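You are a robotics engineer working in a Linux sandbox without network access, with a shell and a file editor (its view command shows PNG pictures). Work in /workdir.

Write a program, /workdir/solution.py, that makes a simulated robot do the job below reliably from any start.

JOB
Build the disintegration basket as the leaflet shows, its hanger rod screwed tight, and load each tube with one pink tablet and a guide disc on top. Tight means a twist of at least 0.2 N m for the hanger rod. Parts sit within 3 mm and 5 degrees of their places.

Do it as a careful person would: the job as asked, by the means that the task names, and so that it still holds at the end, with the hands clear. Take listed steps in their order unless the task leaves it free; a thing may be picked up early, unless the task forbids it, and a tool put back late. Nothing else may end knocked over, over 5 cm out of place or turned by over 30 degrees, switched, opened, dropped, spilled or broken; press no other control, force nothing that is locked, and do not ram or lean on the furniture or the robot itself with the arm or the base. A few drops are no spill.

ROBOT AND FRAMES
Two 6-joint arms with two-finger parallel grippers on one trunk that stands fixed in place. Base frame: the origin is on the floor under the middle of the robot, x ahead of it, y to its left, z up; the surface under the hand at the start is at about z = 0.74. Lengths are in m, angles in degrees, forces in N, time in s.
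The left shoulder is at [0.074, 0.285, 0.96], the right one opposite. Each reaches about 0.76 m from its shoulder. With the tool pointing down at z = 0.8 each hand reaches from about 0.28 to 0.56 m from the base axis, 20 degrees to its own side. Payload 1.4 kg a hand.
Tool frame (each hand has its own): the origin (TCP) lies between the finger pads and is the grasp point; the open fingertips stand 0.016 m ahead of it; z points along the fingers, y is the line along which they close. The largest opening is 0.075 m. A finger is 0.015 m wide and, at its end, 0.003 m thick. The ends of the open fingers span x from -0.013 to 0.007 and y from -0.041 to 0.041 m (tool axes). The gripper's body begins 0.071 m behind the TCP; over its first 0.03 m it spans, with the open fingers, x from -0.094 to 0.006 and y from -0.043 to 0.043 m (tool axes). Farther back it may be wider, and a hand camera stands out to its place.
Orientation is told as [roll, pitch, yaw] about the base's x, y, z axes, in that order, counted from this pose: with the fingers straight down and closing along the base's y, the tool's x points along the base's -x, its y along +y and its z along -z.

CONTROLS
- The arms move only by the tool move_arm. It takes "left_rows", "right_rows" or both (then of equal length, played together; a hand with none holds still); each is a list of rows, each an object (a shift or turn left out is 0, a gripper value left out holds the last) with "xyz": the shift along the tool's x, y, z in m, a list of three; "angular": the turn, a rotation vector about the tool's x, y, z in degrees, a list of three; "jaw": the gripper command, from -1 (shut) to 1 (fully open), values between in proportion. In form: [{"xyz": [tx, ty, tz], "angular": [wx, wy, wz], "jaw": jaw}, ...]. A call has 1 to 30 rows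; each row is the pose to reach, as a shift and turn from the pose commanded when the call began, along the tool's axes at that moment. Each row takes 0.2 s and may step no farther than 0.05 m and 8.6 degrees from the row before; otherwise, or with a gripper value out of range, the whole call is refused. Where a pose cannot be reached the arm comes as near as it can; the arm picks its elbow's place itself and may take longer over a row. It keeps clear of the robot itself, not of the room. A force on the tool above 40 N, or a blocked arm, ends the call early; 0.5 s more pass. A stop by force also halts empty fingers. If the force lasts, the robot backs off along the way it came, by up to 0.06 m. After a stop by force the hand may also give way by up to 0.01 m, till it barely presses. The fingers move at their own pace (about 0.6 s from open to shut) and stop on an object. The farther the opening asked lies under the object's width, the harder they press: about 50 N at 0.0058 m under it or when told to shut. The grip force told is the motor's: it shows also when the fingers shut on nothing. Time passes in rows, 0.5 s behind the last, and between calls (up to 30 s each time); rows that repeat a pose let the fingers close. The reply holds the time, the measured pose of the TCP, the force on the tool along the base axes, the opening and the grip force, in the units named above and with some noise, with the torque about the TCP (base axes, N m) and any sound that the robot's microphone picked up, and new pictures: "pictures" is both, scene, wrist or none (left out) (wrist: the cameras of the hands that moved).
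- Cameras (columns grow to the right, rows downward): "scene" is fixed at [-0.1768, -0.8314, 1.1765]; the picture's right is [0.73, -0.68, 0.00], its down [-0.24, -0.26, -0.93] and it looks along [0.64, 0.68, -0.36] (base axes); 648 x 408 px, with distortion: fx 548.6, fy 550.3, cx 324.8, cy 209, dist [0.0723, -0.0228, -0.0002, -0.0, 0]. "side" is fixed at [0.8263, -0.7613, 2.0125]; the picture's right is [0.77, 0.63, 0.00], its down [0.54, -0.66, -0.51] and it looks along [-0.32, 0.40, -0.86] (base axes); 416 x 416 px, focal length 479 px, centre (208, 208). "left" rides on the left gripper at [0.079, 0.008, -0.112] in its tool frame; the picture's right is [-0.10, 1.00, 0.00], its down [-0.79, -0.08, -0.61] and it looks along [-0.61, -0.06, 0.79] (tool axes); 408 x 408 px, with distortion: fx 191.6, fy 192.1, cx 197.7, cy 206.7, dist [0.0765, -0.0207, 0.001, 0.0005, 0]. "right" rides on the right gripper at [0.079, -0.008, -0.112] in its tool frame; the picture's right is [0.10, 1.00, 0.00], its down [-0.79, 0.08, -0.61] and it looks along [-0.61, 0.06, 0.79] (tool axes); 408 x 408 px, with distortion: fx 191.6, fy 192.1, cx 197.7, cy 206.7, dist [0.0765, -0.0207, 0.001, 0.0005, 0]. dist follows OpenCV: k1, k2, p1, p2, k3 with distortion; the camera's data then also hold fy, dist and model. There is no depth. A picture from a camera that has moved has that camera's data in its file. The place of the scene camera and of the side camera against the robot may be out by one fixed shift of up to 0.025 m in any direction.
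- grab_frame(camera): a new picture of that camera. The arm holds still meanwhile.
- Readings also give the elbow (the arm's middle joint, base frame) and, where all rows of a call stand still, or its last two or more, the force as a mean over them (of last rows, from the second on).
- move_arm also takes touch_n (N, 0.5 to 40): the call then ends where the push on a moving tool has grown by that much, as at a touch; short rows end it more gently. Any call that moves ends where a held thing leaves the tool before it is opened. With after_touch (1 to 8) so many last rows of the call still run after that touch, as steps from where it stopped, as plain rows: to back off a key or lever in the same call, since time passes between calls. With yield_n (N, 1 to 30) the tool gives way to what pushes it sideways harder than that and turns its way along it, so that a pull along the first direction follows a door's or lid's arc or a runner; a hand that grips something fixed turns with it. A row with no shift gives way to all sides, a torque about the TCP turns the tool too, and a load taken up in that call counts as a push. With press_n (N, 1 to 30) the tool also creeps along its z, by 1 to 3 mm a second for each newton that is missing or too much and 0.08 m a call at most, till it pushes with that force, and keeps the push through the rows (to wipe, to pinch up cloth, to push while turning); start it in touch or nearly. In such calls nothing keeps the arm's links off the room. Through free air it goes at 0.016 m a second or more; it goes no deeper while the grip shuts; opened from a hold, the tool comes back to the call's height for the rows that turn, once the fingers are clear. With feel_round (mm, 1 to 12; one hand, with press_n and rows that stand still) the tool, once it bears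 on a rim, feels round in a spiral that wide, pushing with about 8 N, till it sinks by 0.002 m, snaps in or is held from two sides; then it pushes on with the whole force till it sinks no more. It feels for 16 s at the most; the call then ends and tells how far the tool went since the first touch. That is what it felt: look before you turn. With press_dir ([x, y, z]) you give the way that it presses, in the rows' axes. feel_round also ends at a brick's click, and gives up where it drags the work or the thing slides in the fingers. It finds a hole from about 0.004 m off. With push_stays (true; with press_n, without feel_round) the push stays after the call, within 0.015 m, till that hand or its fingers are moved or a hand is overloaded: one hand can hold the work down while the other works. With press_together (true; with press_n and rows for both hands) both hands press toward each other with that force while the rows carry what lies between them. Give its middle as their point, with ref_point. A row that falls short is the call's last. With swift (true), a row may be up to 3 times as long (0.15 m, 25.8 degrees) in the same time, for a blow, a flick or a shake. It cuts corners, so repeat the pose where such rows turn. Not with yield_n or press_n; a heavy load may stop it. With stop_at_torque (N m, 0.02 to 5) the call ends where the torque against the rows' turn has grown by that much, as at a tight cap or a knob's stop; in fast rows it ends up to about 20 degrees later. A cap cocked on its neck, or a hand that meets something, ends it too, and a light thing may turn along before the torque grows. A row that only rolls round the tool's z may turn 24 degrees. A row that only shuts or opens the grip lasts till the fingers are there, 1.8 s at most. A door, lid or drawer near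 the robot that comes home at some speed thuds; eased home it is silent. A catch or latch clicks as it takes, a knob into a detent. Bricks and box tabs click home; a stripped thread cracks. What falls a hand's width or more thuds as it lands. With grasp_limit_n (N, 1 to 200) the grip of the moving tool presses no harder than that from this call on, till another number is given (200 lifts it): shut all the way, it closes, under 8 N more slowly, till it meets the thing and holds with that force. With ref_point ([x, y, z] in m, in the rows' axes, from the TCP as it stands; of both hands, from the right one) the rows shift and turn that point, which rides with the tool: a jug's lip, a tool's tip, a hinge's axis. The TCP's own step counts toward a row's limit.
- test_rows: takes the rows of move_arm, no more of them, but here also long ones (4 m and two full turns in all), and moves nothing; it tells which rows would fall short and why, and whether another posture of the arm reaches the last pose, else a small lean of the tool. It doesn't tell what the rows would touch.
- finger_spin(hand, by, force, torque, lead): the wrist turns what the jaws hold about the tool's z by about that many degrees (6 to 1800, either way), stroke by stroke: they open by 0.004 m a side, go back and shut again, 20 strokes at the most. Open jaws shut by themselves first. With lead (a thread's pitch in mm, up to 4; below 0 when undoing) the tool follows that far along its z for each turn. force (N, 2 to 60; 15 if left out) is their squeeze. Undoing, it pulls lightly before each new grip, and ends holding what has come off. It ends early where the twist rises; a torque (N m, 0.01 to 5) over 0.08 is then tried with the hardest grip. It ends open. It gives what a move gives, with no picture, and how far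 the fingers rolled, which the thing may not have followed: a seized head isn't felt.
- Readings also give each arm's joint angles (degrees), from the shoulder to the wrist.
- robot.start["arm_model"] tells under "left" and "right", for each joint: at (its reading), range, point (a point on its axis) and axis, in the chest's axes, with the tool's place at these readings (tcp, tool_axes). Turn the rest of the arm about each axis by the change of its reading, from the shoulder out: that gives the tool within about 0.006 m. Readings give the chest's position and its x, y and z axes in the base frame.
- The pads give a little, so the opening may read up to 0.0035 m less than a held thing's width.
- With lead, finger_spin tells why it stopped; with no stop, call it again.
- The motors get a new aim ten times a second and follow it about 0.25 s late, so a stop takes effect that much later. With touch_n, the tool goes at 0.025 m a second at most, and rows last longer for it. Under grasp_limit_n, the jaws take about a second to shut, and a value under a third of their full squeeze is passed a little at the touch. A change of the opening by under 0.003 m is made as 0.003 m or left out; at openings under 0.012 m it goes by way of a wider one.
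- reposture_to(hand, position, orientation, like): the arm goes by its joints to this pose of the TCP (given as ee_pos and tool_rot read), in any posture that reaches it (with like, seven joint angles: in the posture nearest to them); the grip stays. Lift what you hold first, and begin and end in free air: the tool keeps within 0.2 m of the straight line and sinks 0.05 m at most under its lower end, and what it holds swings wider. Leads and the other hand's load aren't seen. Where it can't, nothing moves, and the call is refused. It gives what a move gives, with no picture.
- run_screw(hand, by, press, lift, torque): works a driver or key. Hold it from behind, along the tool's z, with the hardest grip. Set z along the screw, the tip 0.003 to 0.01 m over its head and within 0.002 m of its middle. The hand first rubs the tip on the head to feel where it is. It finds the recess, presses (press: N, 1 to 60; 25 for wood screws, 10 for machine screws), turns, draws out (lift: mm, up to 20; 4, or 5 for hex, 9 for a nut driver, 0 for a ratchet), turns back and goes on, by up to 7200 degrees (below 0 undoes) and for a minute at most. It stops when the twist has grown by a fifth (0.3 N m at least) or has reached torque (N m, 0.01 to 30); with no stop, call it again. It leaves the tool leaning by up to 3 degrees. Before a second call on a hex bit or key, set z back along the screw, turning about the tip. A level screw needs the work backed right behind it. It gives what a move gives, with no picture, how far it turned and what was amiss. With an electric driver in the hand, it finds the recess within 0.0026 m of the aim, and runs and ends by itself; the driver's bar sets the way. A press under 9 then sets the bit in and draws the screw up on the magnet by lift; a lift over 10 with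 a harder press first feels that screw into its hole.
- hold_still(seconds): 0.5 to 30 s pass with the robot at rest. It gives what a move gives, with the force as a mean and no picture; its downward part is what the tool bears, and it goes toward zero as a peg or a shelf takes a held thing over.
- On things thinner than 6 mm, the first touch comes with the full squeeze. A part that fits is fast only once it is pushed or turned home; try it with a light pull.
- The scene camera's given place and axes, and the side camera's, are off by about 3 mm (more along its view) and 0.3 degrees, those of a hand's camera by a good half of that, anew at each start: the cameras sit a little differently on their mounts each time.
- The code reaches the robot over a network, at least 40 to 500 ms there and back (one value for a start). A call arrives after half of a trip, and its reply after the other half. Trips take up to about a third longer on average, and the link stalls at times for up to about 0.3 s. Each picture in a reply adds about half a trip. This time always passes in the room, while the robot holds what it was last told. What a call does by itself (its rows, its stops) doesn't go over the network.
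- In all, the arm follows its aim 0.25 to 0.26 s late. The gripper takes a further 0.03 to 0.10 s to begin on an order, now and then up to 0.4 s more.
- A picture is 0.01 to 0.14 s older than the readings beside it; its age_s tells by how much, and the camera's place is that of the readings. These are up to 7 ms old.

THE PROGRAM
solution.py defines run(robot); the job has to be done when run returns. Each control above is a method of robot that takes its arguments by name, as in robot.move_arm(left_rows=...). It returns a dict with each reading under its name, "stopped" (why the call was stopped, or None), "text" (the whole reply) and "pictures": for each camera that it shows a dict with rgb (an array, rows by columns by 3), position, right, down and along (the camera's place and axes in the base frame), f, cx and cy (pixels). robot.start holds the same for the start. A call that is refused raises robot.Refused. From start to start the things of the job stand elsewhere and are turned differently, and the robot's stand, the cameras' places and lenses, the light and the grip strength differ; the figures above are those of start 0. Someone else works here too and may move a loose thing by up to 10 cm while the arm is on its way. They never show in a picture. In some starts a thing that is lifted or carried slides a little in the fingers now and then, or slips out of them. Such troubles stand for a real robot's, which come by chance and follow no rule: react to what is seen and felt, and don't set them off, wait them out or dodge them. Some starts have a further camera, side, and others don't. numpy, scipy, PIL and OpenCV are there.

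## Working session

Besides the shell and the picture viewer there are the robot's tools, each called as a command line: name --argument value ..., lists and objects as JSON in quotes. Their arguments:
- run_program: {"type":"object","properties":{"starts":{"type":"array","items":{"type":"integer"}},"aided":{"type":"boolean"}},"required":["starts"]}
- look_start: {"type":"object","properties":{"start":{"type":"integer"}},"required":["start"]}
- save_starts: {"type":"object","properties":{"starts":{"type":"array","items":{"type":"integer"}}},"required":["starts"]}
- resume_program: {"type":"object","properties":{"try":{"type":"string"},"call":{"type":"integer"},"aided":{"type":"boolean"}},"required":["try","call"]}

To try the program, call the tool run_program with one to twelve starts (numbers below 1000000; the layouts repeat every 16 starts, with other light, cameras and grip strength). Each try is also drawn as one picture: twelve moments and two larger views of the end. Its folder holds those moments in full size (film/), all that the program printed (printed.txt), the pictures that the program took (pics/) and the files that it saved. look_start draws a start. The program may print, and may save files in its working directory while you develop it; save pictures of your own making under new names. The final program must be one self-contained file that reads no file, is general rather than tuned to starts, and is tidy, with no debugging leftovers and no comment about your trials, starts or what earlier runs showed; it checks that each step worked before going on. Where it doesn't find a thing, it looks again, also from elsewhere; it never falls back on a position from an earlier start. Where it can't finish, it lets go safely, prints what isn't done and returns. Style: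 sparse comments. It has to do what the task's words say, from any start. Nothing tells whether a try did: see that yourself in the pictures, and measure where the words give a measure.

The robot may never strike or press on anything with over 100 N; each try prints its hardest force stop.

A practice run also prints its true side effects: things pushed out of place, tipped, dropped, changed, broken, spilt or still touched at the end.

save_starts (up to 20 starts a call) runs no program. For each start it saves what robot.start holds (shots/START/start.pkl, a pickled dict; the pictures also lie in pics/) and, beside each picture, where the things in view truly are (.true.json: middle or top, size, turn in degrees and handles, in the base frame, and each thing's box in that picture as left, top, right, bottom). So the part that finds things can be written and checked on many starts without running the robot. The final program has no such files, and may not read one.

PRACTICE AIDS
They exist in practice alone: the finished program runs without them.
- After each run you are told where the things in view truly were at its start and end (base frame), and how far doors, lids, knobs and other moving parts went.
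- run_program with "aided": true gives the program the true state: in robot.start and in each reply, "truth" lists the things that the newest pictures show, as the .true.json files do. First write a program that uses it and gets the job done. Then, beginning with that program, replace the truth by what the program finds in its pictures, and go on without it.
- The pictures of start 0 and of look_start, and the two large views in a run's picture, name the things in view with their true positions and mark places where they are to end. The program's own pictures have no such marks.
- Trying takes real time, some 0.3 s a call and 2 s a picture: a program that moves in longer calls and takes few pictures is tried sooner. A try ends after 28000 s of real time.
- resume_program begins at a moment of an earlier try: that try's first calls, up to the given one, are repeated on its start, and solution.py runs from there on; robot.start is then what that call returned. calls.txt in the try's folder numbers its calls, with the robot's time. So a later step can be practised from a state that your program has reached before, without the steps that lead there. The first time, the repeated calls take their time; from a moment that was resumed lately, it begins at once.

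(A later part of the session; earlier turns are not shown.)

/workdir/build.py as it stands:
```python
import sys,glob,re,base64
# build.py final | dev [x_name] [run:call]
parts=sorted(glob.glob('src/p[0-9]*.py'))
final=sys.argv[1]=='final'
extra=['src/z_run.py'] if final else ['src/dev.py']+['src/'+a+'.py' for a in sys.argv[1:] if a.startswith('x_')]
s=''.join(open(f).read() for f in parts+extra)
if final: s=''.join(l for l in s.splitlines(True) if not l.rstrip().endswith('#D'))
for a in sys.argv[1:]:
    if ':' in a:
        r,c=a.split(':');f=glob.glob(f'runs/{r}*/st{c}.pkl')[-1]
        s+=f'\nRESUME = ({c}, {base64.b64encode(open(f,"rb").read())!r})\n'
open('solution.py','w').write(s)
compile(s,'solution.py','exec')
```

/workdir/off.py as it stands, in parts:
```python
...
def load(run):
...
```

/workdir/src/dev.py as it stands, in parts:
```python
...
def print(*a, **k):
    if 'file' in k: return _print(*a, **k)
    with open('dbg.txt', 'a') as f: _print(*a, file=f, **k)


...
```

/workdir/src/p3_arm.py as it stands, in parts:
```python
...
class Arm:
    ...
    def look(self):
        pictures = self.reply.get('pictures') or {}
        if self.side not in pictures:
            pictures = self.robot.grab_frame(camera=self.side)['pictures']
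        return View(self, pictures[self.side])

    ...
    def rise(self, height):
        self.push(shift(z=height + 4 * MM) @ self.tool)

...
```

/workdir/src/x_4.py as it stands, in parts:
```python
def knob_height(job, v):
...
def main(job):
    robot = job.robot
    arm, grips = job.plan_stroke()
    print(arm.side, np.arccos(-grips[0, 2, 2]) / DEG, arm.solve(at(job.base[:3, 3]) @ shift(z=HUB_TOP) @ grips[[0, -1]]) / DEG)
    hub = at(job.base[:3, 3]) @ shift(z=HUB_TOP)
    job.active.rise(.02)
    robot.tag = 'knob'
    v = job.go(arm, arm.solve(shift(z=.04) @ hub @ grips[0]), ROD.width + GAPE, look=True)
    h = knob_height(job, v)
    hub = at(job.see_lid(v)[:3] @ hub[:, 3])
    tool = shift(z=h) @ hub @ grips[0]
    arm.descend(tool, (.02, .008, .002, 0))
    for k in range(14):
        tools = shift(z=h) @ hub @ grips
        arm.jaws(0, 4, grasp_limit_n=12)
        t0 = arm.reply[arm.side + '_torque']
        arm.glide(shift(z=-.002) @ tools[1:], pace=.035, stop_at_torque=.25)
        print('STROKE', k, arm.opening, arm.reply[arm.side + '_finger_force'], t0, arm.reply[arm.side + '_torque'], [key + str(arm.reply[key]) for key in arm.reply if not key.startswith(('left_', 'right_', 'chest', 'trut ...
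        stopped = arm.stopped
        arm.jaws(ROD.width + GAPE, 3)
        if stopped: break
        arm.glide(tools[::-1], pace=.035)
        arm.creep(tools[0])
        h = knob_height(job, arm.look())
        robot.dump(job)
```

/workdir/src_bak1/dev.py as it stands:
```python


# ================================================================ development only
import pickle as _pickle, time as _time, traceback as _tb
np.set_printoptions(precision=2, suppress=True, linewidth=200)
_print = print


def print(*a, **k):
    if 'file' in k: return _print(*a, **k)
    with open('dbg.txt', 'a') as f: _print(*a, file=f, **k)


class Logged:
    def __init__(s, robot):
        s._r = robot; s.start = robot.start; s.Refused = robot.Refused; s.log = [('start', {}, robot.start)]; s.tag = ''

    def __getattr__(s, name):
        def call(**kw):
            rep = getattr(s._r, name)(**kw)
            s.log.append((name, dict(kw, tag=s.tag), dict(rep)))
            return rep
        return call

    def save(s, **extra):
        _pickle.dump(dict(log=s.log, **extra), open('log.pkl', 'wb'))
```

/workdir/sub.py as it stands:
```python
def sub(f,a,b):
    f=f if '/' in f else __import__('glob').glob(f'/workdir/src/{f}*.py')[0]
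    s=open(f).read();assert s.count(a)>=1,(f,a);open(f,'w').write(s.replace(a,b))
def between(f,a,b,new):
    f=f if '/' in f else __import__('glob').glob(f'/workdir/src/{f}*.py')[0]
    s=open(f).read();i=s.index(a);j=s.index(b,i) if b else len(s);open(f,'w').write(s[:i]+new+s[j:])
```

View /workdir/v/a.png

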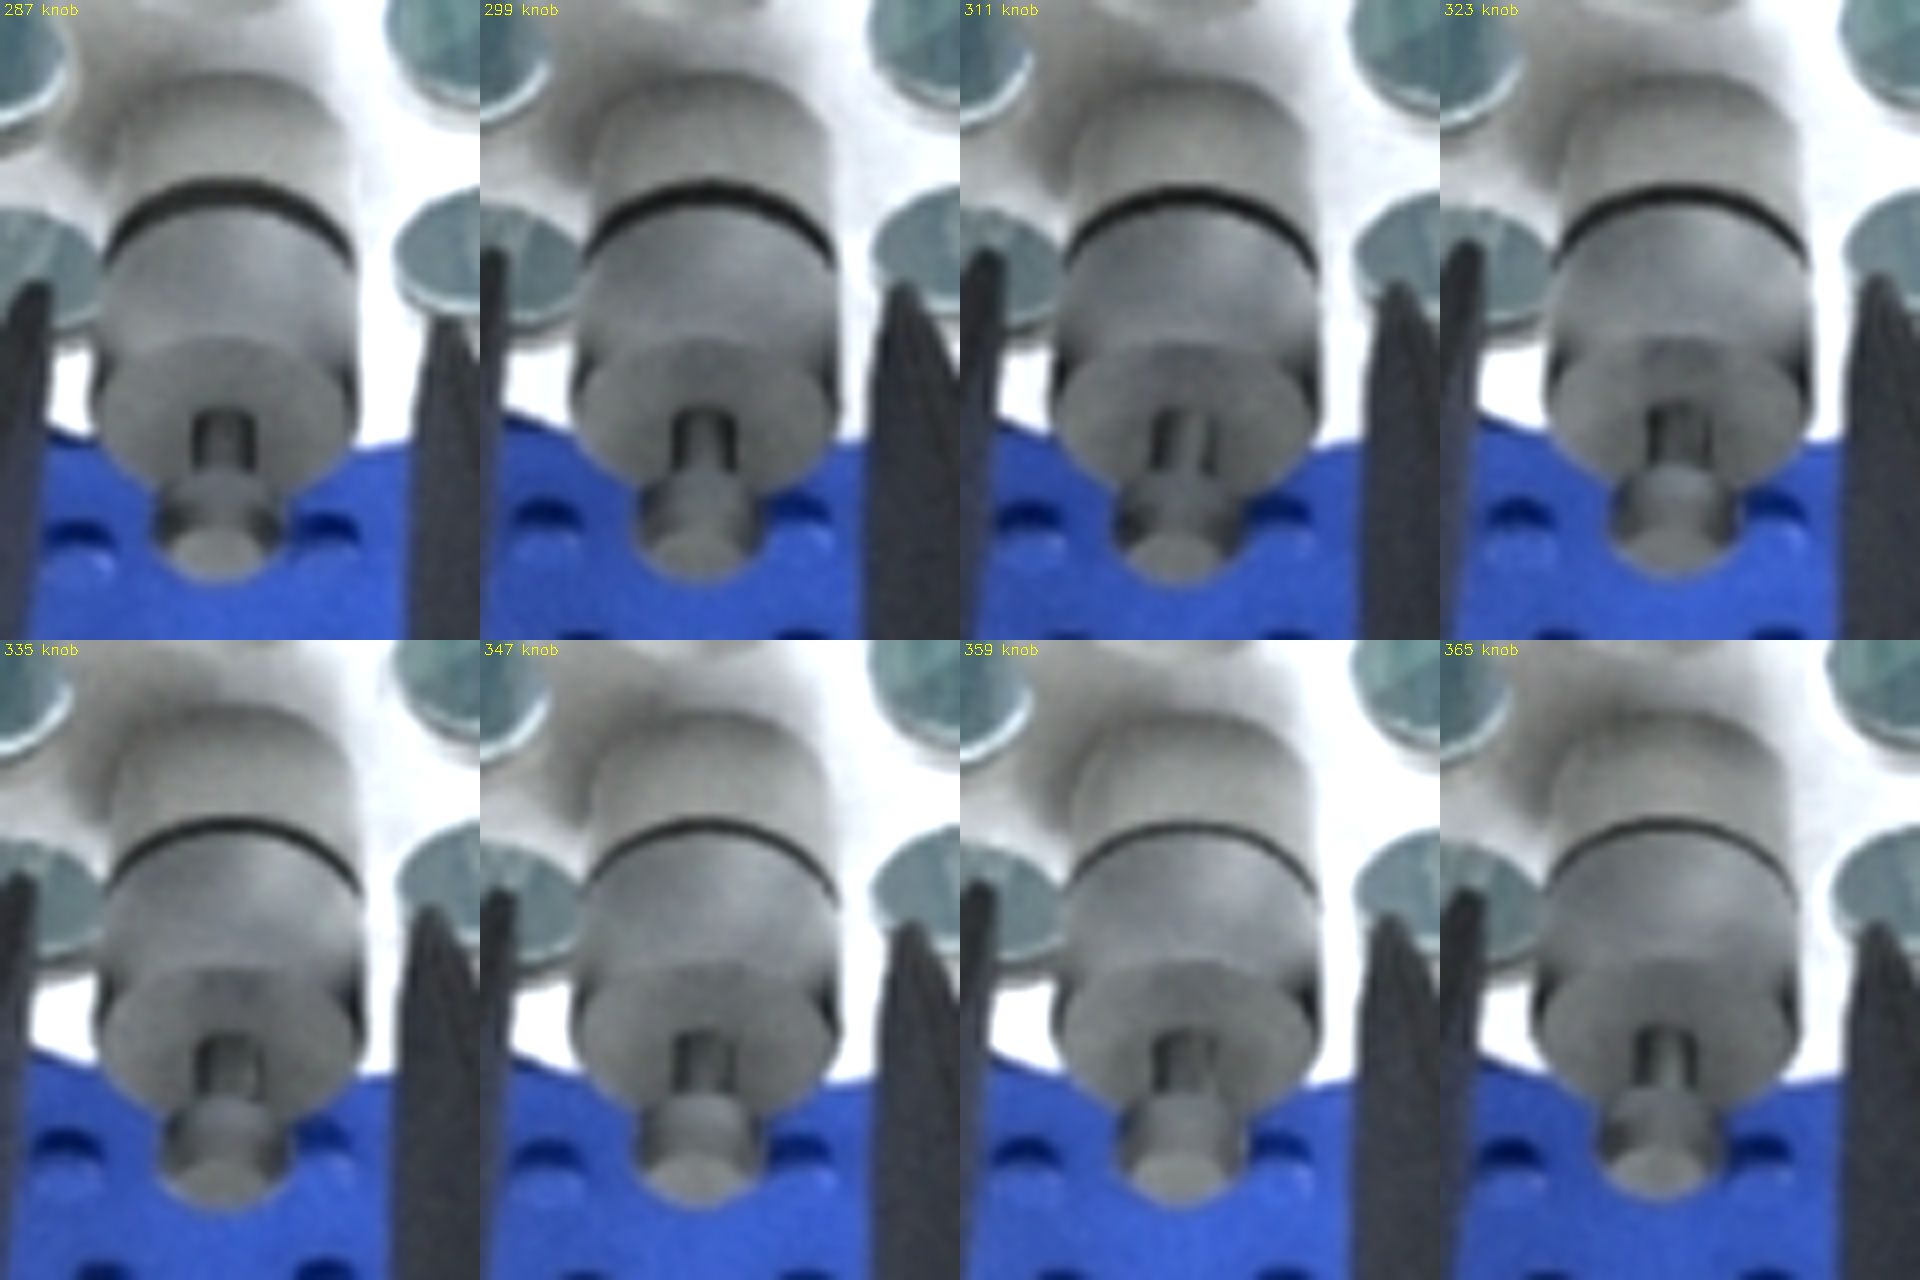

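```bash
cd /workdir; cat > t25.py <<'E'
import sys
exec(open('off.py').read())
d=_pickle.load(open(glob.glob(f'/workdir/runs/{sys.argv[1]}*/log.pkl')[-1],'rb'))
last=None
for i,(n,kw,rep) in enumerate(d['log']):
    s=[(t['name'],t['centre'],t['yaw'],t.get('tilt'),t.get('foot_top_z')) for t in rep.get('truth',[]) if any(k in t['name'] for k in sys.argv[2:])]
    if s and s!=last: print(i+d['first'],s);last=s
E
python3 t25.py 017 rod | cut -c1-150; python3 - <<'E'
from sub import *
sub('/workdir/src/x_4.py',"    job.active.rise(.02)\n","    job.active.rise(.03)\n")
sub('/workdir/src/x_4.py',"    h = knob_height(job, v)\n","    h = .001\n")
sub('/workdir/src/x_4.py',"        h = knob_height(job, arm.look())\n","        arm.look()\n")
sub('/workdir/src/x_4.py',"        if stopped: break\n","        if stopped or arm.reply[arm.side + '_torque'][2] > .2: arm.look(); break\n")
sub('/workdir/src/x_4.py',"        stopped = arm.stopped\n","        stopped = arm.stopped or arm.reply[arm.side + '_torque'][2] > .15\n")
E
python3 build.py dev x_4 017:365
```

```text
275 [('hanger rod', [0.45, -0.01, 0.834], -52.0, 0, [0.775, 0.892])]
283 [('hanger rod', [0.451, -0.011, 0.833], -142.0, 1, [0.774, 0.893])]
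284 [('hanger rod', [0.45, -0.01, 0.833], -142.0, 0, [0.774, 0.892])]
289 [('hanger rod', [0.451, -0.01, 0.833], 128.0, 0, [0.774, 0.892])]
290 [('hanger rod', [0.45, -0.01, 0.833], 128.0, 0, [0.774, 0.892])]
295 [('hanger rod', [0.451, -0.011, 0.833], 38.0, 0, [0.774, 0.892])]
296 [('hanger rod', [0.45, -0.01, 0.833], 38.0, 0, [0.774, 0.892])]
301 [('hanger rod', [0.451, -0.011, 0.833], -52.0, 1, [0.774, 0.892])]
302 [('hanger rod', [0.45, -0.01, 0.833], -52.0, 0, [0.774, 0.891])]
306 [('hanger rod', [0.45, -0.01, 0.833], -52.0, 0, [0.774, 0.892])]
307 [('hanger rod', [0.45, -0.01, 0.832], -143.0, 0, [0.773, 0.891])]
313 [('hanger rod', [0.451, -0.011, 0.832], 128.0, 1, [0.773, 0.891])]
314 [('hanger rod', [0.45, -0.01, 0.832], 128.0, 0, [0.773, 0.891])]
319 [('hanger rod', [0.451, -0.011, 0.832], 38.0, 1, [0.773, 0.891])]
320 [('hanger rod', [0.45, -0.01, 0.832], 38.0, 0, [0.773, 0.891])]
325 [('hanger rod', [0.451, -0.011, 0.832], -52.0, 0, [0.773, 0.891])]
326 [('hanger rod', [0.45, -0.01, 0.832], -52.0, 0, [0.773, 0.89])]
331 [('hanger rod', [0.451, -0.011, 0.831], -143.0, 0, [0.772, 0.89])]
332 [('hanger rod', [0.45, -0.01, 0.831], -143.0, 0, [0.772, 0.89])]
337 [('hanger rod', [0.451, -0.011, 0.831], 128.0, 1, [0.772, 0.89])]
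338 [('hanger rod', [0.45, -0.01, 0.831], 128.0, 0, [0.772, 0.89])]
342 [('hanger rod', [0.45, -0.01, 0.831], 127.0, 0, [0.772, 0.89])]
343 [('hanger rod', [0.451, -0.011, 0.831], 37.0, 1, [0.772, 0.89])]
344 [('hanger rod', [0.45, -0.01, 0.831], 37.0, 0, [0.772, 0.89])]
349 [('hanger rod', [0.451, -0.011, 0.831], -52.0, 1, [0.772, 0.89])]
350 [('hanger rod', [0.45, -0.01, 0.831], -52.0, 0, [0.772, 0.889])]
354 [('hanger rod', [0.45, -0.01, 0.831], -53.0, 0, [0.772, 0.889])]
355 [('hanger rod', [0.451, -0.011, 0.83], -143.0, 0, [0.771, 0.889])]
356 [('hanger rod', [0.45, -0.01, 0.83], -143.0, 0, [0.771, 0.889])]
361 [('hanger rod', [0.451, -0.011, 0.83], 127.0, 1, [0.771, 0.889])]
362 [('hanger rod', [0.45, -0.01, 0.83], 127.0, 0, [0.771, 0.889])]
```

resume_program --try "017_start33" --call 365 --aided true

```text
start 33: the program ran to its end; ended at 857 s after 22 calls; force stops 0; side effects: none; picture: runs/018_start33/film.png
truly, at the start (base frame, m): basket tube middle [0.637, 0.297, 0.779], turned 123.0 degrees; pink test tablet middle [0.325, 0.004, 0.743], turned 130.0 degrees; guide disc middle [0.389, -0.171, 0.759], turned -77.0 degrees; basket tube middle [0.428, 0.116, 0.779], turned 140.0 degrees; pink test tablet middle [0.528, -0.242, 0.743], turned 159.0 degrees; guide disc middle [0.399, -0.216, 0.759], turned -77.0 degrees; basket tube middle [0.596, -0.061, 0.779], turned 158.0 degrees; pink test tablet middle [0.503, -0.126, 0.743], turned 41.0 degrees; guide disc middle [0.41, -0.261, 0.759], turned -77.0 degrees; basket tube middle [0.52, 0.389, 0.779], turned 62.0 degrees; pink test tablet middle [0.373, -0.252, 0.749], turned -6.0 degrees; guide disc middle [0.42, -0.306, 0.759], turned -77.0 degrees; basket tube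 middle [0.276, 0.033, 0.779], turned -45.0 degrees; pink test tablet middle [0.266, -0.331, 0.743], turned -142.0 degrees; guide disc middle [0.43, -0.351, 0.759], turned -77.0 degrees; basket tube middle [0.5, 0.103, 0.779], turned -65.0 degrees
truly, at the end (base frame, m): basket tube middle [0.423, -0.026, 0.799], turned 63.0 degrees; pink test tablet middle [0.325, 0.004, 0.743], turned 130.0 degrees; guide disc middle [0.389, -0.171, 0.759], turned -77.0 degrees; basket tube middle [0.477, 0.005, 0.799], turned 129.0 degrees; guide disc middle [0.399, -0.216, 0.759], turned -77.0 degrees; basket tube middle [0.423, 0.005, 0.799], turned 168.0 degrees; pink test tablet middle [0.503, -0.126, 0.743], turned 41.0 degrees; guide disc middle [0.41, -0.261, 0.759], turned -77.0 degrees; basket tube middle [0.45, 0.021, 0.799], turned 21.0 degrees; guide disc middle [0.42, -0.306, 0.759], turned -77.0 degrees; basket tube middle [0.477, -0.026, 0.799], turned -25.0 degrees; guide disc middle [0.43, -0.351, 0.759], turned -77.0 degrees; basket tube middle [0.45, -0.042, 0.799], turned -65.0 degrees; guide disc middle [0.44, -0.395, 0.759], turned -77.0 degrees; top plate middle [0.45, -0.01, 0.845], turned 149.0 degrees; hanger rod middle [0.45, -0.01, 0.83], turned -71.0 degrees
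```

```bash
cd /workdir; grep -B1 STROKE runs/018_start33/dbg.txt | cut -c1-330; python3 t25.py 018 rod foot | cut -c1-200
```

```text
   glide [-0.01 -0.24 -0.25  0.6  -0.38  0.27] lead [-3.17  0.57 -3.17  0.52 -0.3   0.19] 0.3 [-3.0, -3.0, -1.0] 
STROKE 0 0.0248 16.1 [-0.04, 0.1, 0.02] [-0.05, -0.1, 0.05] ['stoppedNone']
--
   glide [ 1.2   0.34 -0.28  0.44 -0.14  0.95] lead [-1.41 -1.35 -1.74  0.07  0.05  0.22] 0.17 [-3.2, -2.3, 0.8] 
STROKE 1 0.0248 14.6 [-0.03, 0.03, 0.01] [-0.03, -0.02, 0.08] ['stoppedNone']
--
   glide [ 0.3  -2.21  2.03  0.22 -0.3  70.37] lead [-0.48 -1.8  -2.42  0.07  0.05  0.22] 0.19 [-3.3, -2.6, -1.2] stopped in row 5 (right hand): the torque grew by the amount asked; the commanded pose is now the measured one
STROKE 2 0.0251 11.7 [0.05, 0.02, 0.03] [0.01, 0.01, -0.05] ['stoppedstopped in row 5 (right hand): the torque grew by the amount asked; the commanded pose is now the measured one', 'stopped in row 5 (right hand)the torque grew by the amount asked; the commanded pose is now the measured one']
365 [('hanger rod', [0.45, -0.01, 0.83], 127.0, 0, [0.771, 0.889]), ('basket foot', [0.45, -0.01, 0.765], -90.0, 0, [0.75, 0.78])]
373 [('hanger rod', [0.45, -0.011, 0.83], 37.0, 1, [0.771, 0.889]), ('basket foot', [0.45, -0.01, 0.765], -90.0, 1, [0.75, 0.781])]
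374 [('hanger rod', [0.45, -0.01, 0.83], 37.0, 0, [0.771, 0.889]), ('basket foot', [0.45, -0.01, 0.765], -90.0, 0, [0.75, 0.78])]
379 [('hanger rod', [0.45, -0.01, 0.83], -52.0, 0, [0.771, 0.889]), ('basket foot', [0.45, -0.01, 0.765], -91.0, 0, [0.75, 0.78])]
380 [('hanger rod', [0.45, -0.01, 0.83], -52.0, 0, [0.771, 0.888]), ('basket foot', [0.45, -0.01, 0.765], -91.0, 0, [0.75, 0.78])]
385 [('hanger rod', [0.45, -0.01, 0.83], -71.0, 0, [0.771, 0.888]), ('basket foot', [0.45, -0.01, 0.765], -90.0, 0, [0.75, 0.78])]
387 [('hanger rod', [0.45, -0.01, 0.83], -71.0, 0, [0.771, 0.888])]
```

```bash
cd /workdir && ls && wc -l src/*.py && cat build.py && cat src/dev.py
```

```text
build.py
cache.py
dev
e.py
err0.py
fing.py
fite.py
fitk.py
fitp.py
fitp2.py
fitt.py
fr.py
maps.py
mont.py
off.py
pics
runs
shots
solution.py
src
src_bak1
start0
sub.py
t.py
t1.py
t10.py
t11.py
t12.py
t13.py
t14.py
t15.py
t16.py
t17.py
t18.py
t19.py
t2.py
t20.py
t21.py
t22.py
t23.py
t24.py
t25.py
t3.py
t4.py
t5.py
t6.py
t7.py
t8.py
t9.py
up.py
v
   69 src/dev.py
  183 src/p1_base.py
  278 src/p2_view.py
  166 src/p3_arm.py
   85 src/p4_calib.py
  207 src/p5_find.py
  215 src/p6_plan.py
  144 src/p7_site.py
  116 src/p8_hand.py
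  135 src/p9_job.py
   50 src/x_1.py
   15 src/x_2.py
   31 src/x_3.py
   36 src/x_4.py
   39 src/x_cal.py
   20 src/x_survey.py
 1789 total
import sys,glob,re,base64
# build.py final | dev [x_name] [run:call]
parts=sorted(glob.glob('src/p[0-9]*.py'))
final=sys.argv[1]=='final'
extra=['src/z_run.py'] if final else ['src/dev.py']+['src/'+a+'.py' for a in sys.argv[1:] if a.startswith('x_')]
s=''.join(open(f).read() for f in parts+extra)
if final: s=''.join(l for l in s.splitlines(True) if not l.rstrip().endswith('#D'))
for a in sys.argv[1:]:
    if ':' in a:
        r,c=a.split(':');f=glob.glob(f'runs/{r}*/st{c}.pkl')[-1]
        s+=f'\nRESUME = ({c}, {base64.b64encode(open(f,"rb").read())!r})\n'
open('solution.py','w').write(s)
compile(s,'solution.py','exec')


# ================================================================ development only
import pickle as _pickle, time as _time, traceback as _tb, io as _io, base64 as _b64, sys as _sys
np.set_printoptions(precision=2, suppress=True, linewidth=200)
_print = print
RESUME = None


class Halt(Exception):
    pass


def print(*a, **k):
    if 'file' in k: return _print(*a, **k)
    with open('dbg.txt', 'a') as f: _print(*a, file=f, **k)


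class _P(_pickle.Pickler):
    def persistent_id(s, o):
        if isinstance(o, Logged): return 'robot'
        if isinstance(o, dict) and 'stopped' in o and 'text' in o: return 'reply'
        if isinstance(o, (type, Kind)):
            return next((n for n, v in globals().items() if v is o and n != 'SimpleNamespace'), None)


def undump(data, robot):
    u = _pickle.Unpickler(_io.BytesIO(data))
    u.persistent_load = lambda n: robot if n == 'robot' else robot.start if n == 'reply' else globals()[n]
    return u.load()


class Logged:
    def __init__(s, robot, first=0):
        s._r = robot; s.start = robot.start; s.Refused = robot.Refused; s.log = [('start', {}, robot.start)]; s.tag = ''; s.first = first

    def __getattr__(s, name):
        def call(**kw):
            rep = getattr(s._r, name)(**kw)
            s.log.append((name, dict(kw, tag=s.tag), dict(rep)))
            return rep
        return call

    @property
    def n(s): return s.first + len(s.log) - 1

    def dump(s, job):
        with open(f'st{s.n}.pkl', 'wb') as f: _P(f).dump(job)
        print('DUMP', s.n)

    def save(s, **extra):
        _pickle.dump(dict(log=s.log, first=s.first, **extra), open('log.pkl', 'wb'))


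def main(job):
    job.work()


def run(robot):
    robot = Logged(robot, RESUME[0] if RESUME else 0)
    job = undump(_b64.b64decode(RESUME[1]), robot) if RESUME else Job(robot)
    try:
        main(job)
    except Halt:
        pass
    except Exception:
        _tb.print_exc(file=_sys.stdout)
    robot.dump(job)
    robot.save()
```

```bash
cd /workdir && cat src/p1_base.py src/p2_view.py
```

```text
"""Builds the disintegration basket and loads its tubes, guided by the two hand cameras.

Poses are 4x4 matrices in the base frame, lengths in metres, angles in radians.
"""
import itertools
from contextlib import suppress
from functools import cached_property
from types import SimpleNamespace

import cv2
import numpy as np
from scipy import ndimage
from scipy.optimize import least_squares
from scipy.spatial.transform import Rotation

DEG = np.pi / 180
MM = 1e-3
X, Y, Z = 0, 1, 2

TABLE = 0.74
PLATE_R, HOLE_RING = 48 * MM, 31 * MM
PLATE_Z = TABLE + 26 * MM
POCKET_DEPTH, RECESS_DEPTH = 6 * MM, 4.5 * MM
TUBE_R, TUBE_LEN = 13 * MM, 77.5 * MM
LID_THICK, HUB_R, HUB_HEIGHT = 9 * MM, 12.3 * MM, 15 * MM
TABLET_R, TABLET_THICK = 6 * MM, 6 * MM
DISC_R, DISC_THICK = 10.35 * MM, 9.5 * MM
ROD_R, ROD_LEN, KNOB_R, KNOB_HEIGHT, BUTTON_HEIGHT = 6 * MM, 85 * MM, 13 * MM, 15.5 * MM, 18 * MM
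HOLDER, DISC_RACK = (60 * MM, 60 * MM, 40 * MM), (270 * MM, 110 * MM, 6 * MM)
RAIL_OFFSET = 30 * MM
LID_TOP = TUBE_LEN - POCKET_DEPTH - RECESS_DEPTH + LID_THICK
HUB_TOP = LID_TOP + HUB_HEIGHT
HOLE_ANGLES = (90 + 60 * np.arange(6)) * DEG
HOLES = HOLE_RING * np.c_[np.cos(HOLE_ANGLES), np.sin(HOLE_ANGLES), np.zeros(6)]


class Setback(Exception):
    """A step did not work out; it may be tried again."""


# ---------------------------------------------------------------- geometry

def rot(axis, angle):
    i, j = (axis + 1) % 3, (axis + 2) % 3
    T = np.tile(np.eye(4), np.shape(angle) + (1, 1))
    T[..., i, i] = T[..., j, j] = np.cos(angle)
    T[..., j, i] = np.sin(angle)
    T[..., i, j] = -np.sin(angle)
    return T


def at(p):
    T = np.tile(np.eye(4), np.shape(p)[:-1] + (1, 1))
    T[..., :3, 3] = p
    return T


def shift(x=0., y=0., z=0.):
    return at(np.stack(np.broadcast_arrays(x, y, z), -1))


def twist(v):
    """Pose from a shift and a rotation vector."""
    v = np.asarray(v, float)
    T = at(v[..., :3])
    T[..., :3, :3] = Rotation.from_rotvec(v[..., 3:]).as_matrix()
    return T


def untwist(T):
    return np.concatenate([T[..., :3, 3], Rotation.from_matrix(T[..., :3, :3]).as_rotvec()], -1)


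def carry(T, points):
    return points @ np.swapaxes(T[..., :3, :3], -1, -2) + T[..., None, :3, 3]


def norm(v):
    return np.linalg.norm(v, axis=-1)


def unit(v):
    return v / norm(v)[..., None]


def wrap(angle, period=2 * np.pi):
    return (angle + period / 2) % period - period / 2


def bearing(v):
    return np.arctan2(v[..., 1], v[..., 0])


def grid(*axes):
    return [a.ravel() for a in np.meshgrid(*axes, indexing='ij')]


inv = np.linalg.inv
DOWN = np.diag([-1., 1., -1., 1.])


def facing(yaw, lean):
    """Tool orientation with the fingers leaning from straight down toward the direction yaw."""
    return rot(Z, yaw) @ rot(Y, -lean) @ DOWN


# ---------------------------------------------------------------- the arms

UPPER_ARM, FOREARM, ELBOW_BEND, WRIST = 0.264, 0.2523, 0.24, 0.0742
WRIST_TO_TCP = np.array([0.044, 0, 0.1664])
JOINT_LOW = np.array([-148, -88, 2, -88, -88, -118]) * DEG
JOINT_HIGH = np.array([148, 118, 175, 88, 88, 118]) * DEG
MAX_OPENING = 75 * MM
CAMERA_MOUNT = {
    'left': shift(0.079, 0.0078, -0.113) @ rot(Z, 95.59 * DEG) @ rot(X, -37.74 * DEG),
    'right': shift(0.0793, -0.0082, -0.1116) @ rot(Z, 84.41 * DEG) @ rot(X, -37.72 * DEG)}


def link_frames(q):
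    q = np.moveaxis(q, -1, 0)
    elbow = rot(Z, q[0]) @ shift(x=0.02) @ rot(Y, q[1]) @ shift(z=UPPER_ARM)
    forearm = elbow @ rot(Y, q[2] - ELBOW_BEND) @ shift(z=FOREARM)
    wrist = forearm @ rot(Y, q[3] + ELBOW_BEND) @ shift(z=WRIST)
    return elbow, forearm, wrist, wrist @ rot(X, q[4]) @ rot(Z, q[5]) @ at(WRIST_TO_TCP)


def forward(q):
    """Tool poses in the frame of the arm's root."""
    return link_frames(q)[-1]


def inverse(T):
    """Joint angles for tool poses; NaN where the arm is too short."""
    w = T[..., :3, 3] - T[..., :3, :3] @ WRIST_TO_TCP
    swing = bearing(w)
    M = rot(Z, -swing) @ T
    dip = np.arctan2(M[..., 0, 2], M[..., 2, 2]) % (2 * np.pi)
    N = rot(Y, -dip) @ M
    r = norm(w[..., :2]) - 0.02 - WRIST * np.sin(dip)
    z = w[..., 2] - WRIST * np.cos(dip)
    c = (r * r + z * z - UPPER_ARM ** 2 - FOREARM ** 2) / (2 * UPPER_ARM * FOREARM)
    bend = np.arccos(np.where(abs(c) <= 1, c, np.nan))
    shoulder = np.arctan2(r, z) - np.arctan2(FOREARM * np.sin(bend), UPPER_ARM + FOREARM * np.cos(bend))
    elbow = bend + ELBOW_BEND
    return np.stack([swing, shoulder, elbow, dip - shoulder - elbow,
                     np.arctan2(-N[..., 1, 2], N[..., 2, 2]), np.arctan2(-N[..., 0, 1], N[..., 0, 0])], -1)


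def sag(q):
    """How far the shoulder and the wrist give under the arm's own weight."""
    dip = q[..., 1:4].sum(-1)
    out = np.zeros(np.shape(q))
    out[..., 1] = (0.2 + 0.35 * np.sin(q[..., 1])) * DEG
    out[..., 3] = 0.55 * np.sin(dip) * DEG
    out[..., 4] = 0.34 * np.cos(dip) * np.sin(q[..., 4]) * DEG
    return out


def finger_points():
    """Surface points of one finger; y counts outward from its pad."""
    points = []
    for z in (16, 13, 10, 6, 2, -3, -9, -16, -25, -36, -50, -64, -78):
        back = np.interp(z, (-50, -14, 10, 16), (-94, -38, -13, -7))
        thick = np.interp(z, (-55, -19, -10, 0, 16), (29, 10.3, 6.8, 4.7, 3))
        xs = np.linspace(back, 7.5, int((7.5 - back) / (5 if z > -5 else 11)) + 2)
        points += [(x, y, z) for x in xs for y in (0, thick)]
    return np.array(points) * MM


def palm_balls():
    """Balls (x, y, z, radius) round the gripper's body and its camera."""
    balls = [(x, y, z, 12) for x in (-84, -64, -44, -24, -4) for y in (-36, -12, 12, 36) for z in (-80, -96)]
    balls += [(-44, 0, z, 34) for z in (-120, -145, -170)]
    balls += [(x, 0, -125, 9) for x in (0, 20, 40, 60)] + [(87, y, -122, 16) for y in (-8, 8)]
    return np.array(balls, float) * MM


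FINGER, PALM = finger_points(), palm_balls()


def hand_balls(opening):
    finger = np.c_[FINGER + [0, opening / 2, 0], np.zeros(len(FINGER))]
    return np.vstack([finger, finger * [1, -1, 1, 1], PALM])


# ---------------------------------------------------------------- pictures

def sample(image, uv, mode=cv2.INTER_LINEAR):
    uv = np.asarray(uv, np.float32)
    flat = uv.reshape(-1, uv.shape[-2], 2)
    values = cv2.remap(image, flat, None, mode, borderMode=cv2.BORDER_REPLICATE)
    return values.reshape(uv.shape[:-1] + image.shape[2:])


def is_teal(rgb):
    r, g, b = np.moveaxis(cv2.blur(rgb, (3, 3)), -1, 0)
    return (r < 0.6 * g) & (g > 0.52 * b) & (g < 1.05 * b) & (b > 0.2 * np.median(b))


def is_blue(colour):
    return (colour[..., 2] > 1.45 * colour[..., 1]) & (colour[..., 2] > 0.8)


class View:
    """One picture of a hand camera. Its pose follows the arm's calibration."""

    def __init__(self, arm, picture):
        self.arm, self.opening = arm, arm.opening
        self.rgb = picture['rgb'].astype(np.float32)
        self.focal = np.array([picture['f'], picture.get('fy', picture['f'])])
        self.centre = np.array([picture['cx'], picture['cy']])
        self.dist = np.array(picture.get('dist', np.zeros(5)), float)
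        given = at(picture['position'])
        given[:3, :3] = Rotation.from_matrix(np.transpose([picture[k] for k in ('right', 'down', 'along')])).as_matrix()
        self.reading = inverse(at(-arm.told_root) @ given @ inv(CAMERA_MOUNT[arm.side]))
        self.reading[0] -= arm.slack
        self.update()
        self.open_sky = self.not_hidden_by_hand()

    @cached_property
    def colour(self):
        """The picture with the bench top as (1, 1, 1)."""
        some = cv2.blur(self.rgb, (3, 3))[20:260:3, ::3][self.open_sky[20:260:3, ::3] > 0] + 0.01
        relative = some / self.arm.bench_colour
        hue = np.ptp(relative, axis=1) / relative.mean(1)
        return self.rgb / np.median(some[hue <= max(0.15, np.quantile(hue, 0.2))], 0)

    @cached_property
    def grey(self):
        return self.colour.mean(2)

    @property
    def relief(self):
        """The same, for edges that may be bright on either side."""
        return self.grey

    @cached_property
    def green(self):
        """The tint of the glass: on grey it looks green, on the blue rack pale. NaN where it cannot be told."""
        colour = cv2.GaussianBlur(self.colour, (0, 0), 0.8)
        green = colour @ np.float32([-0.5, 1, -0.5])
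        blue = cv2.morphologyEx(is_blue(colour).astype(np.uint8), cv2.MORPH_CLOSE, np.ones((25, 25), np.uint8))
        unclear = cv2.dilate(blue | is_teal(self.colour), np.ones((7, 7), np.uint8)) > 0
        level = np.clip(128 + 400 * np.where(unclear, 0, green), 0, 255).astype(np.uint8)
        green = np.where(unclear, np.nan, green - (cv2.medianBlur(level, 91) - np.float32(127.5)) / 400)
        rack = cv2.erode(blue, np.ones((5, 5), np.uint8)) > 0
        if rack.any():
            pale = colour[rack, 0] / (colour[rack, 2] + 0.01)
            green[rack] = 0.3 * (pale - np.median(pale))
        return green

    @cached_property
    def pink(self):
        return self.colour @ np.float32([1, -1, 0])

    def update(self):
        self.tool = self.arm.pose(self.arm.to_true(self.reading))
        self.pose = self.tool @ self.arm.mount
        self.eye = self.pose[:3, 3]

    def image_of(self, local):
        x, y = np.moveaxis(local[..., :2] / np.maximum(local[..., 2:], 0.3 * norm(local)[..., None]), -1, 0)
        k1, k2, p1, p2 = self.dist[:4]
        r = x * x + y * y
        gain = 1 + k1 * np.minimum(r, 2.5) + k2 * np.minimum(r, 2.5) ** 2
        return np.stack([x * gain + 2 * p1 * x * y + p2 * (r + 2 * x * x),
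                         y * gain + p1 * (r + 2 * y * y) + 2 * p2 * x * y], -1) * self.focal + self.centre

    def pixel(self, points):
        return self.image_of((points - self.eye) @ self.pose[:3, :3])

    def ray(self, uv):
        K = np.array([[self.focal[0], 0, self.centre[0]], [0, self.focal[1], self.centre[1]], [0, 0, 1]])
        flat = cv2.undistortPoints(np.array(uv, float).reshape(-1, 1, 2), K, self.dist)[:, 0]
        return unit(np.c_[flat, np.ones(len(flat))] @ self.pose[:3, :3].T).reshape(np.shape(uv)[:-1] + (3,))

    def at_height(self, uv, z):
        d = self.ray(uv)
        return self.eye + d * ((z - self.eye[2]) / np.minimum(d[..., 2], -0.02))[..., None]

    def not_hidden_by_hand(self):
        mask = np.zeros(self.rgb.shape[:2], np.uint8)
        mask[2:-2, 2:-2] = 1
        finger = FINGER + [0, self.opening / 2, 0]
        body = np.transpose(grid((-0.094, 0.008), (-0.052, 0.052), (-0.058, -0.15)))
        parts = [finger[(finger[:, 2] >= low) & (finger[:, 2] <= high)] * [1, side, 1]
                 for side in (-1, 1) for low, high in ((-0.017, 1), (-1, -0.015))]
        for part in parts + [body]:
            uv = self.image_of(carry(inv(self.arm.mount), part))
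            cv2.fillConvexPoly(mask, cv2.convexHull(uv.round().astype(np.int32)), 0)
        return cv2.erode(mask, np.ones((5, 5), np.uint8))

    def shows(self, points):
        return sample(self.open_sky, self.pixel(np.atleast_2d(points)), cv2.INTER_NEAREST) > 0

    def plan(self, image, xs, ys, z):
        """The picture laid onto a level plane, and where that plane is in view."""
        uv = self.pixel(np.stack(np.broadcast_arrays(xs[:, None], ys[None, :], z), -1))
        return sample(image, uv), sample(self.open_sky, uv, cv2.INTER_NEAREST) > 0


# ---------------------------------------------------------------- fitting outlines to pictures

FAINTEST = {'grey': 0.025, 'relief': 0.035, 'green': 0.012, 'pink': 0.05}


def circle(centre, radius, count, eye):
    """Points, tangents and outward normals of a level circle, and which points face the eye."""
    a = (np.arange(count) + 0.5) * 2 * np.pi / count
    out = np.c_[np.cos(a), np.sin(a), 0 * a]
    points = np.asarray(centre) + radius * out
    return points, np.cross([0, 0, 1.], out), out, ((eye - points) * out).sum(1) > 0


def outline(*pieces):
    """Joins pieces (points, tangents, directions to the darker side, which of them to keep)."""
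    return [np.concatenate([piece[k][piece[3]] for piece in pieces]) for k in range(3)]


def behind_post(points, eye, centre, radius, low, high):
    """Which points an upright cylinder hides from the eye."""
    heights = np.linspace(low, high, 8)[:, None]
    t = np.clip((heights - points[:, 2]) / (eye[2] - points[:, 2]), 0, 1)[..., None]
    crossing = points + t * (eye - points)
    return ((norm(crossing[..., :2] - centre[:2]) < radius) & (t[..., 0] > 0)).any(0)


def find_edges(view, channel, T, points, tangents, darker, reach):
    """Searches across each point of an outline for a step in a channel, or a bright line if it has no dark side."""
    image = getattr(view, channel)
    uv, along, across = (view.pixel(carry(T, points + 1e-4 * d)) for d in (0, tangents, darker))
    along = unit(along - uv + 1e-12)
    normal = along[:, ::-1] * [-1, 1]
    normal *= np.where(((across - uv) * normal).sum(1) < 0, -1, 1)[:, None]
    steps = np.arange(-reach - 2, reach + 2.01, 0.5)
    line = uv[:, None] + normal[:, None] * steps[:, None]
    profile = sum(sample(image, line + k * along[:, None], cv2.INTER_CUBIC) for k in (-0.8, 0, 0.8)) / 3
    known = ~np.isnan(profile[:, len(steps) // 2])
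    ridge = profile[:, 4:-4] - (profile[:, :-8] + profile[:, 8:]) / 2
    response = np.where(norm(darker)[:, None] > 0, profile[:, 3:-5] - profile[:, 5:-3], ridge / 2)
    response = np.nan_to_num(abs(response) if channel == 'relief' else response)
    before, here, after = response[:, :-2], response[:, 1:-1], response[:, 2:]
    steps = steps[5:-5]
    peaks = np.where((here >= before) & (here > after), here, 0)
    best = np.arange(len(uv)), (peaks * np.exp(-0.5 * (steps / reach) ** 2)).argmax(1)
    offset = steps[best[1]] + (before - after)[best] / (4 * np.minimum((before - 2 * here + after)[best], -1e-6))
    seen = known & (sample(view.open_sky, uv, cv2.INTER_NEAREST) > 0)
    found = seen & (peaks[best] > FAINTEST[channel])
    return SimpleNamespace(view=view, points=points[found], uv=(uv + normal * offset[:, None])[found], normal=normal[found],
                           is_step=(norm(darker[found]) > 0) & (channel != 'relief'), sought=seen.sum())


class Fit:
    """The pose of an outline that best matches some pictures, held near a guess by slack (in its own axes)."""

    GLOW = 0.3  # pixels by which bright faces may look larger than they are

    def __init__(self, views, shape, guess, slack, reaches=(4, 3, 2, 1.5)):
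        slack = np.diag(slack) if np.ndim(slack) == 1 else slack
        x = np.zeros(7)
        probes = np.vstack([np.zeros(6), np.eye(6) * 1e-5])
        for reach in reaches:
            T = guess @ twist(slack @ x[:6])
            edges = [find_edges(view, channel, T, *lines, reach) for view in views
                     for channel, lines in shape(carry(inv(T), view.eye[None])[0]).items()]
            glow = self.GLOW * np.concatenate([e.is_step for e in edges])
            for _ in range(3):
                T = guess @ twist(slack @ x[:6] + probes)
                errors = np.hstack([((e.view.pixel(carry(T, e.points)) - e.uv) * e.normal).sum(-1) for e in edges])
                miss = errors[0] + glow * x[6]
                slope = np.vstack([slack.T @ (errors[1:] - errors[0]) * 1e5, glow])
                weighted = slope / (1 + (miss / (0.25 * reach)) ** 2) / 0.6 ** 2
                information = weighted @ slope.T + np.eye(7)
                x -= np.linalg.solve(information, weighted @ miss + x)
        self.pose = guess @ twist(slack @ x[:6])
        self.place = self.pose[:3, 3]
        self.spread = slack @ inv(information)[:6, :6] @ slack.T
        self.edges, self.miss = edges, miss  #D
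        self.count = int((abs(miss) < 0.7).sum())
        self.quality = self.count / max(sum(e.sought for e in edges), 1)


def slack(across, up, tilt, spin):
    return [across * MM, across * MM, up * MM, tilt * DEG, tilt * DEG, spin * DEG]


def slack_about(frame, amounts):
    """Slack along and about the axes of a frame that is given in the fitted thing's own."""
    return untwist(frame @ twist(np.diag(amounts) * 1e-3) @ inv(frame)).T * 1e3


def hole_rims(eye, near_radius, far_radius, far_drop, holes=HOLES):
    for centre in holes:
        points, tangents, out, near = circle(centre, near_radius, 24, eye)
        points[~near] = centre + far_radius * out[~near] - [0, 0, far_drop]
        yield points, tangents, -out, np.ones(24, bool)


def base_shape(eye, open_holes=HOLES):
    """The lower plate on its stand, about the middle of the plate's top."""
    points, tangents, out, near = circle((0, 0, 0), PLATE_R, 72, eye)
    points[near, 2] = -6.4 * MM
    pieces = [(points, tangents, out, np.ones(72, bool)), *hole_rims(eye, 13.95 * MM, 13.4 * MM, 1 * MM, open_holes)]
    for x, y in itertools.product((-63 * MM, 63 * MM), repeat=2):
        pieces.append(circle((x, y, -14.7 * MM), 4 * MM, 10, eye)[:3] + (np.ones(10, bool),))
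    return {'grey': outline(*pieces)}


def lid_shape(eye):
    """The top plate, about the middle of its flat top."""
    pieces = [circle((0, 0, 0), PLATE_R, 72, eye)[:3] + (np.ones(72, bool),)]
    pieces += hole_rims(eye, 11.7 * MM, 10.7 * MM, 1.5 * MM)
    seen = [~behind_post(piece[0], eye, np.zeros(3), HUB_R + MM, 0, HUB_HEIGHT) for piece in pieces]
    return {'grey': outline(*[piece[:3] + (keep,) for piece, keep in zip(pieces, seen)])}


def cylinder_pieces(eye, radius, low, high, count):
    """The silhouette of a cylinder along z."""
    for z, end_in_view in ((low, eye[2] < low), (high, eye[2] > high)):
        points, tangents, out, near = circle((0, 0, z), radius, count, eye)
        yield points, tangents, unit(out + [0, 0, 1 if z == high else -1]), near != end_in_view
    zs = np.linspace(low, high, int(count * (high - low) / (2 * np.pi * radius)) + 3)[1:-1]
    for side in (-1, 1):
        angle = bearing(eye) + side * np.arccos(min(radius / norm(eye[:2]), 1))
        out = np.tile([np.cos(angle), np.sin(angle), 0], (len(zs), 1))
        yield radius * out + np.outer(zs, [0, 0, 1]), 0 * out + [0, 0, 1], out, np.full(len(zs), norm(eye[:2]) > 1.3 * radius)


def box_shape(size):
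    """The silhouette of a dark box."""
    def shape(eye):
        half, pieces = np.array(size) / 2, []
        for axis, a, b in itertools.product(range(3), (-1, 1), (-1, 1)):
            i, j = (axis + 1) % 3, (axis + 2) % 3
            points = np.zeros((min(int(size[axis] / 0.005), 16), 3))
            points[:, axis] = np.linspace(-0.88, 0.88, len(points)) * half[axis]
            points[:, i], points[:, j] = a * half[i], b * half[j]
            inward = 0 * points - a * np.eye(3)[i] - b * np.eye(3)[j]
            on_outline = (a * eye[i] > half[i]) != (b * eye[j] > half[j])
            pieces.append((points, 0 * points + np.eye(3)[axis], inward, np.full(len(points), on_outline)))
        return {'grey': outline(*pieces)}
    return shape


def tube_shape(eye):
    rings = [circle((0, 0, z), 12 * MM, 24, eye) for z in (-TUBE_LEN / 2, TUBE_LEN / 2)]
    return {'green': outline(*cylinder_pieces(eye, TUBE_R, -TUBE_LEN / 2, TUBE_LEN / 2, 16)),
            'grey': outline(*[(points, tangents, 0 * out, np.ones(24, bool)) for points, tangents, out, _ in rings])}


def tablet_shape(eye):
    return {'pink': outline(*cylinder_pieces(eye, TABLET_R, -TABLET_THICK / 2, TABLET_THICK / 2, 20))}


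def rod_shape(eye):
    shaft = list(cylinder_pieces(eye, ROD_R, -ROD_LEN, -KNOB_R * eye[2] / norm(eye[:2]) - 2 * MM, 24))
    return {'relief': outline(*cylinder_pieces(eye, KNOB_R, 0, KNOB_HEIGHT, 28), shaft[0], *shaft[2:])}


def disc_shape(eye):
    return {'grey': outline(circle((0, 0, DISC_THICK / 2), DISC_R, 28, eye)[:3] + (np.ones(28, bool),))}
```

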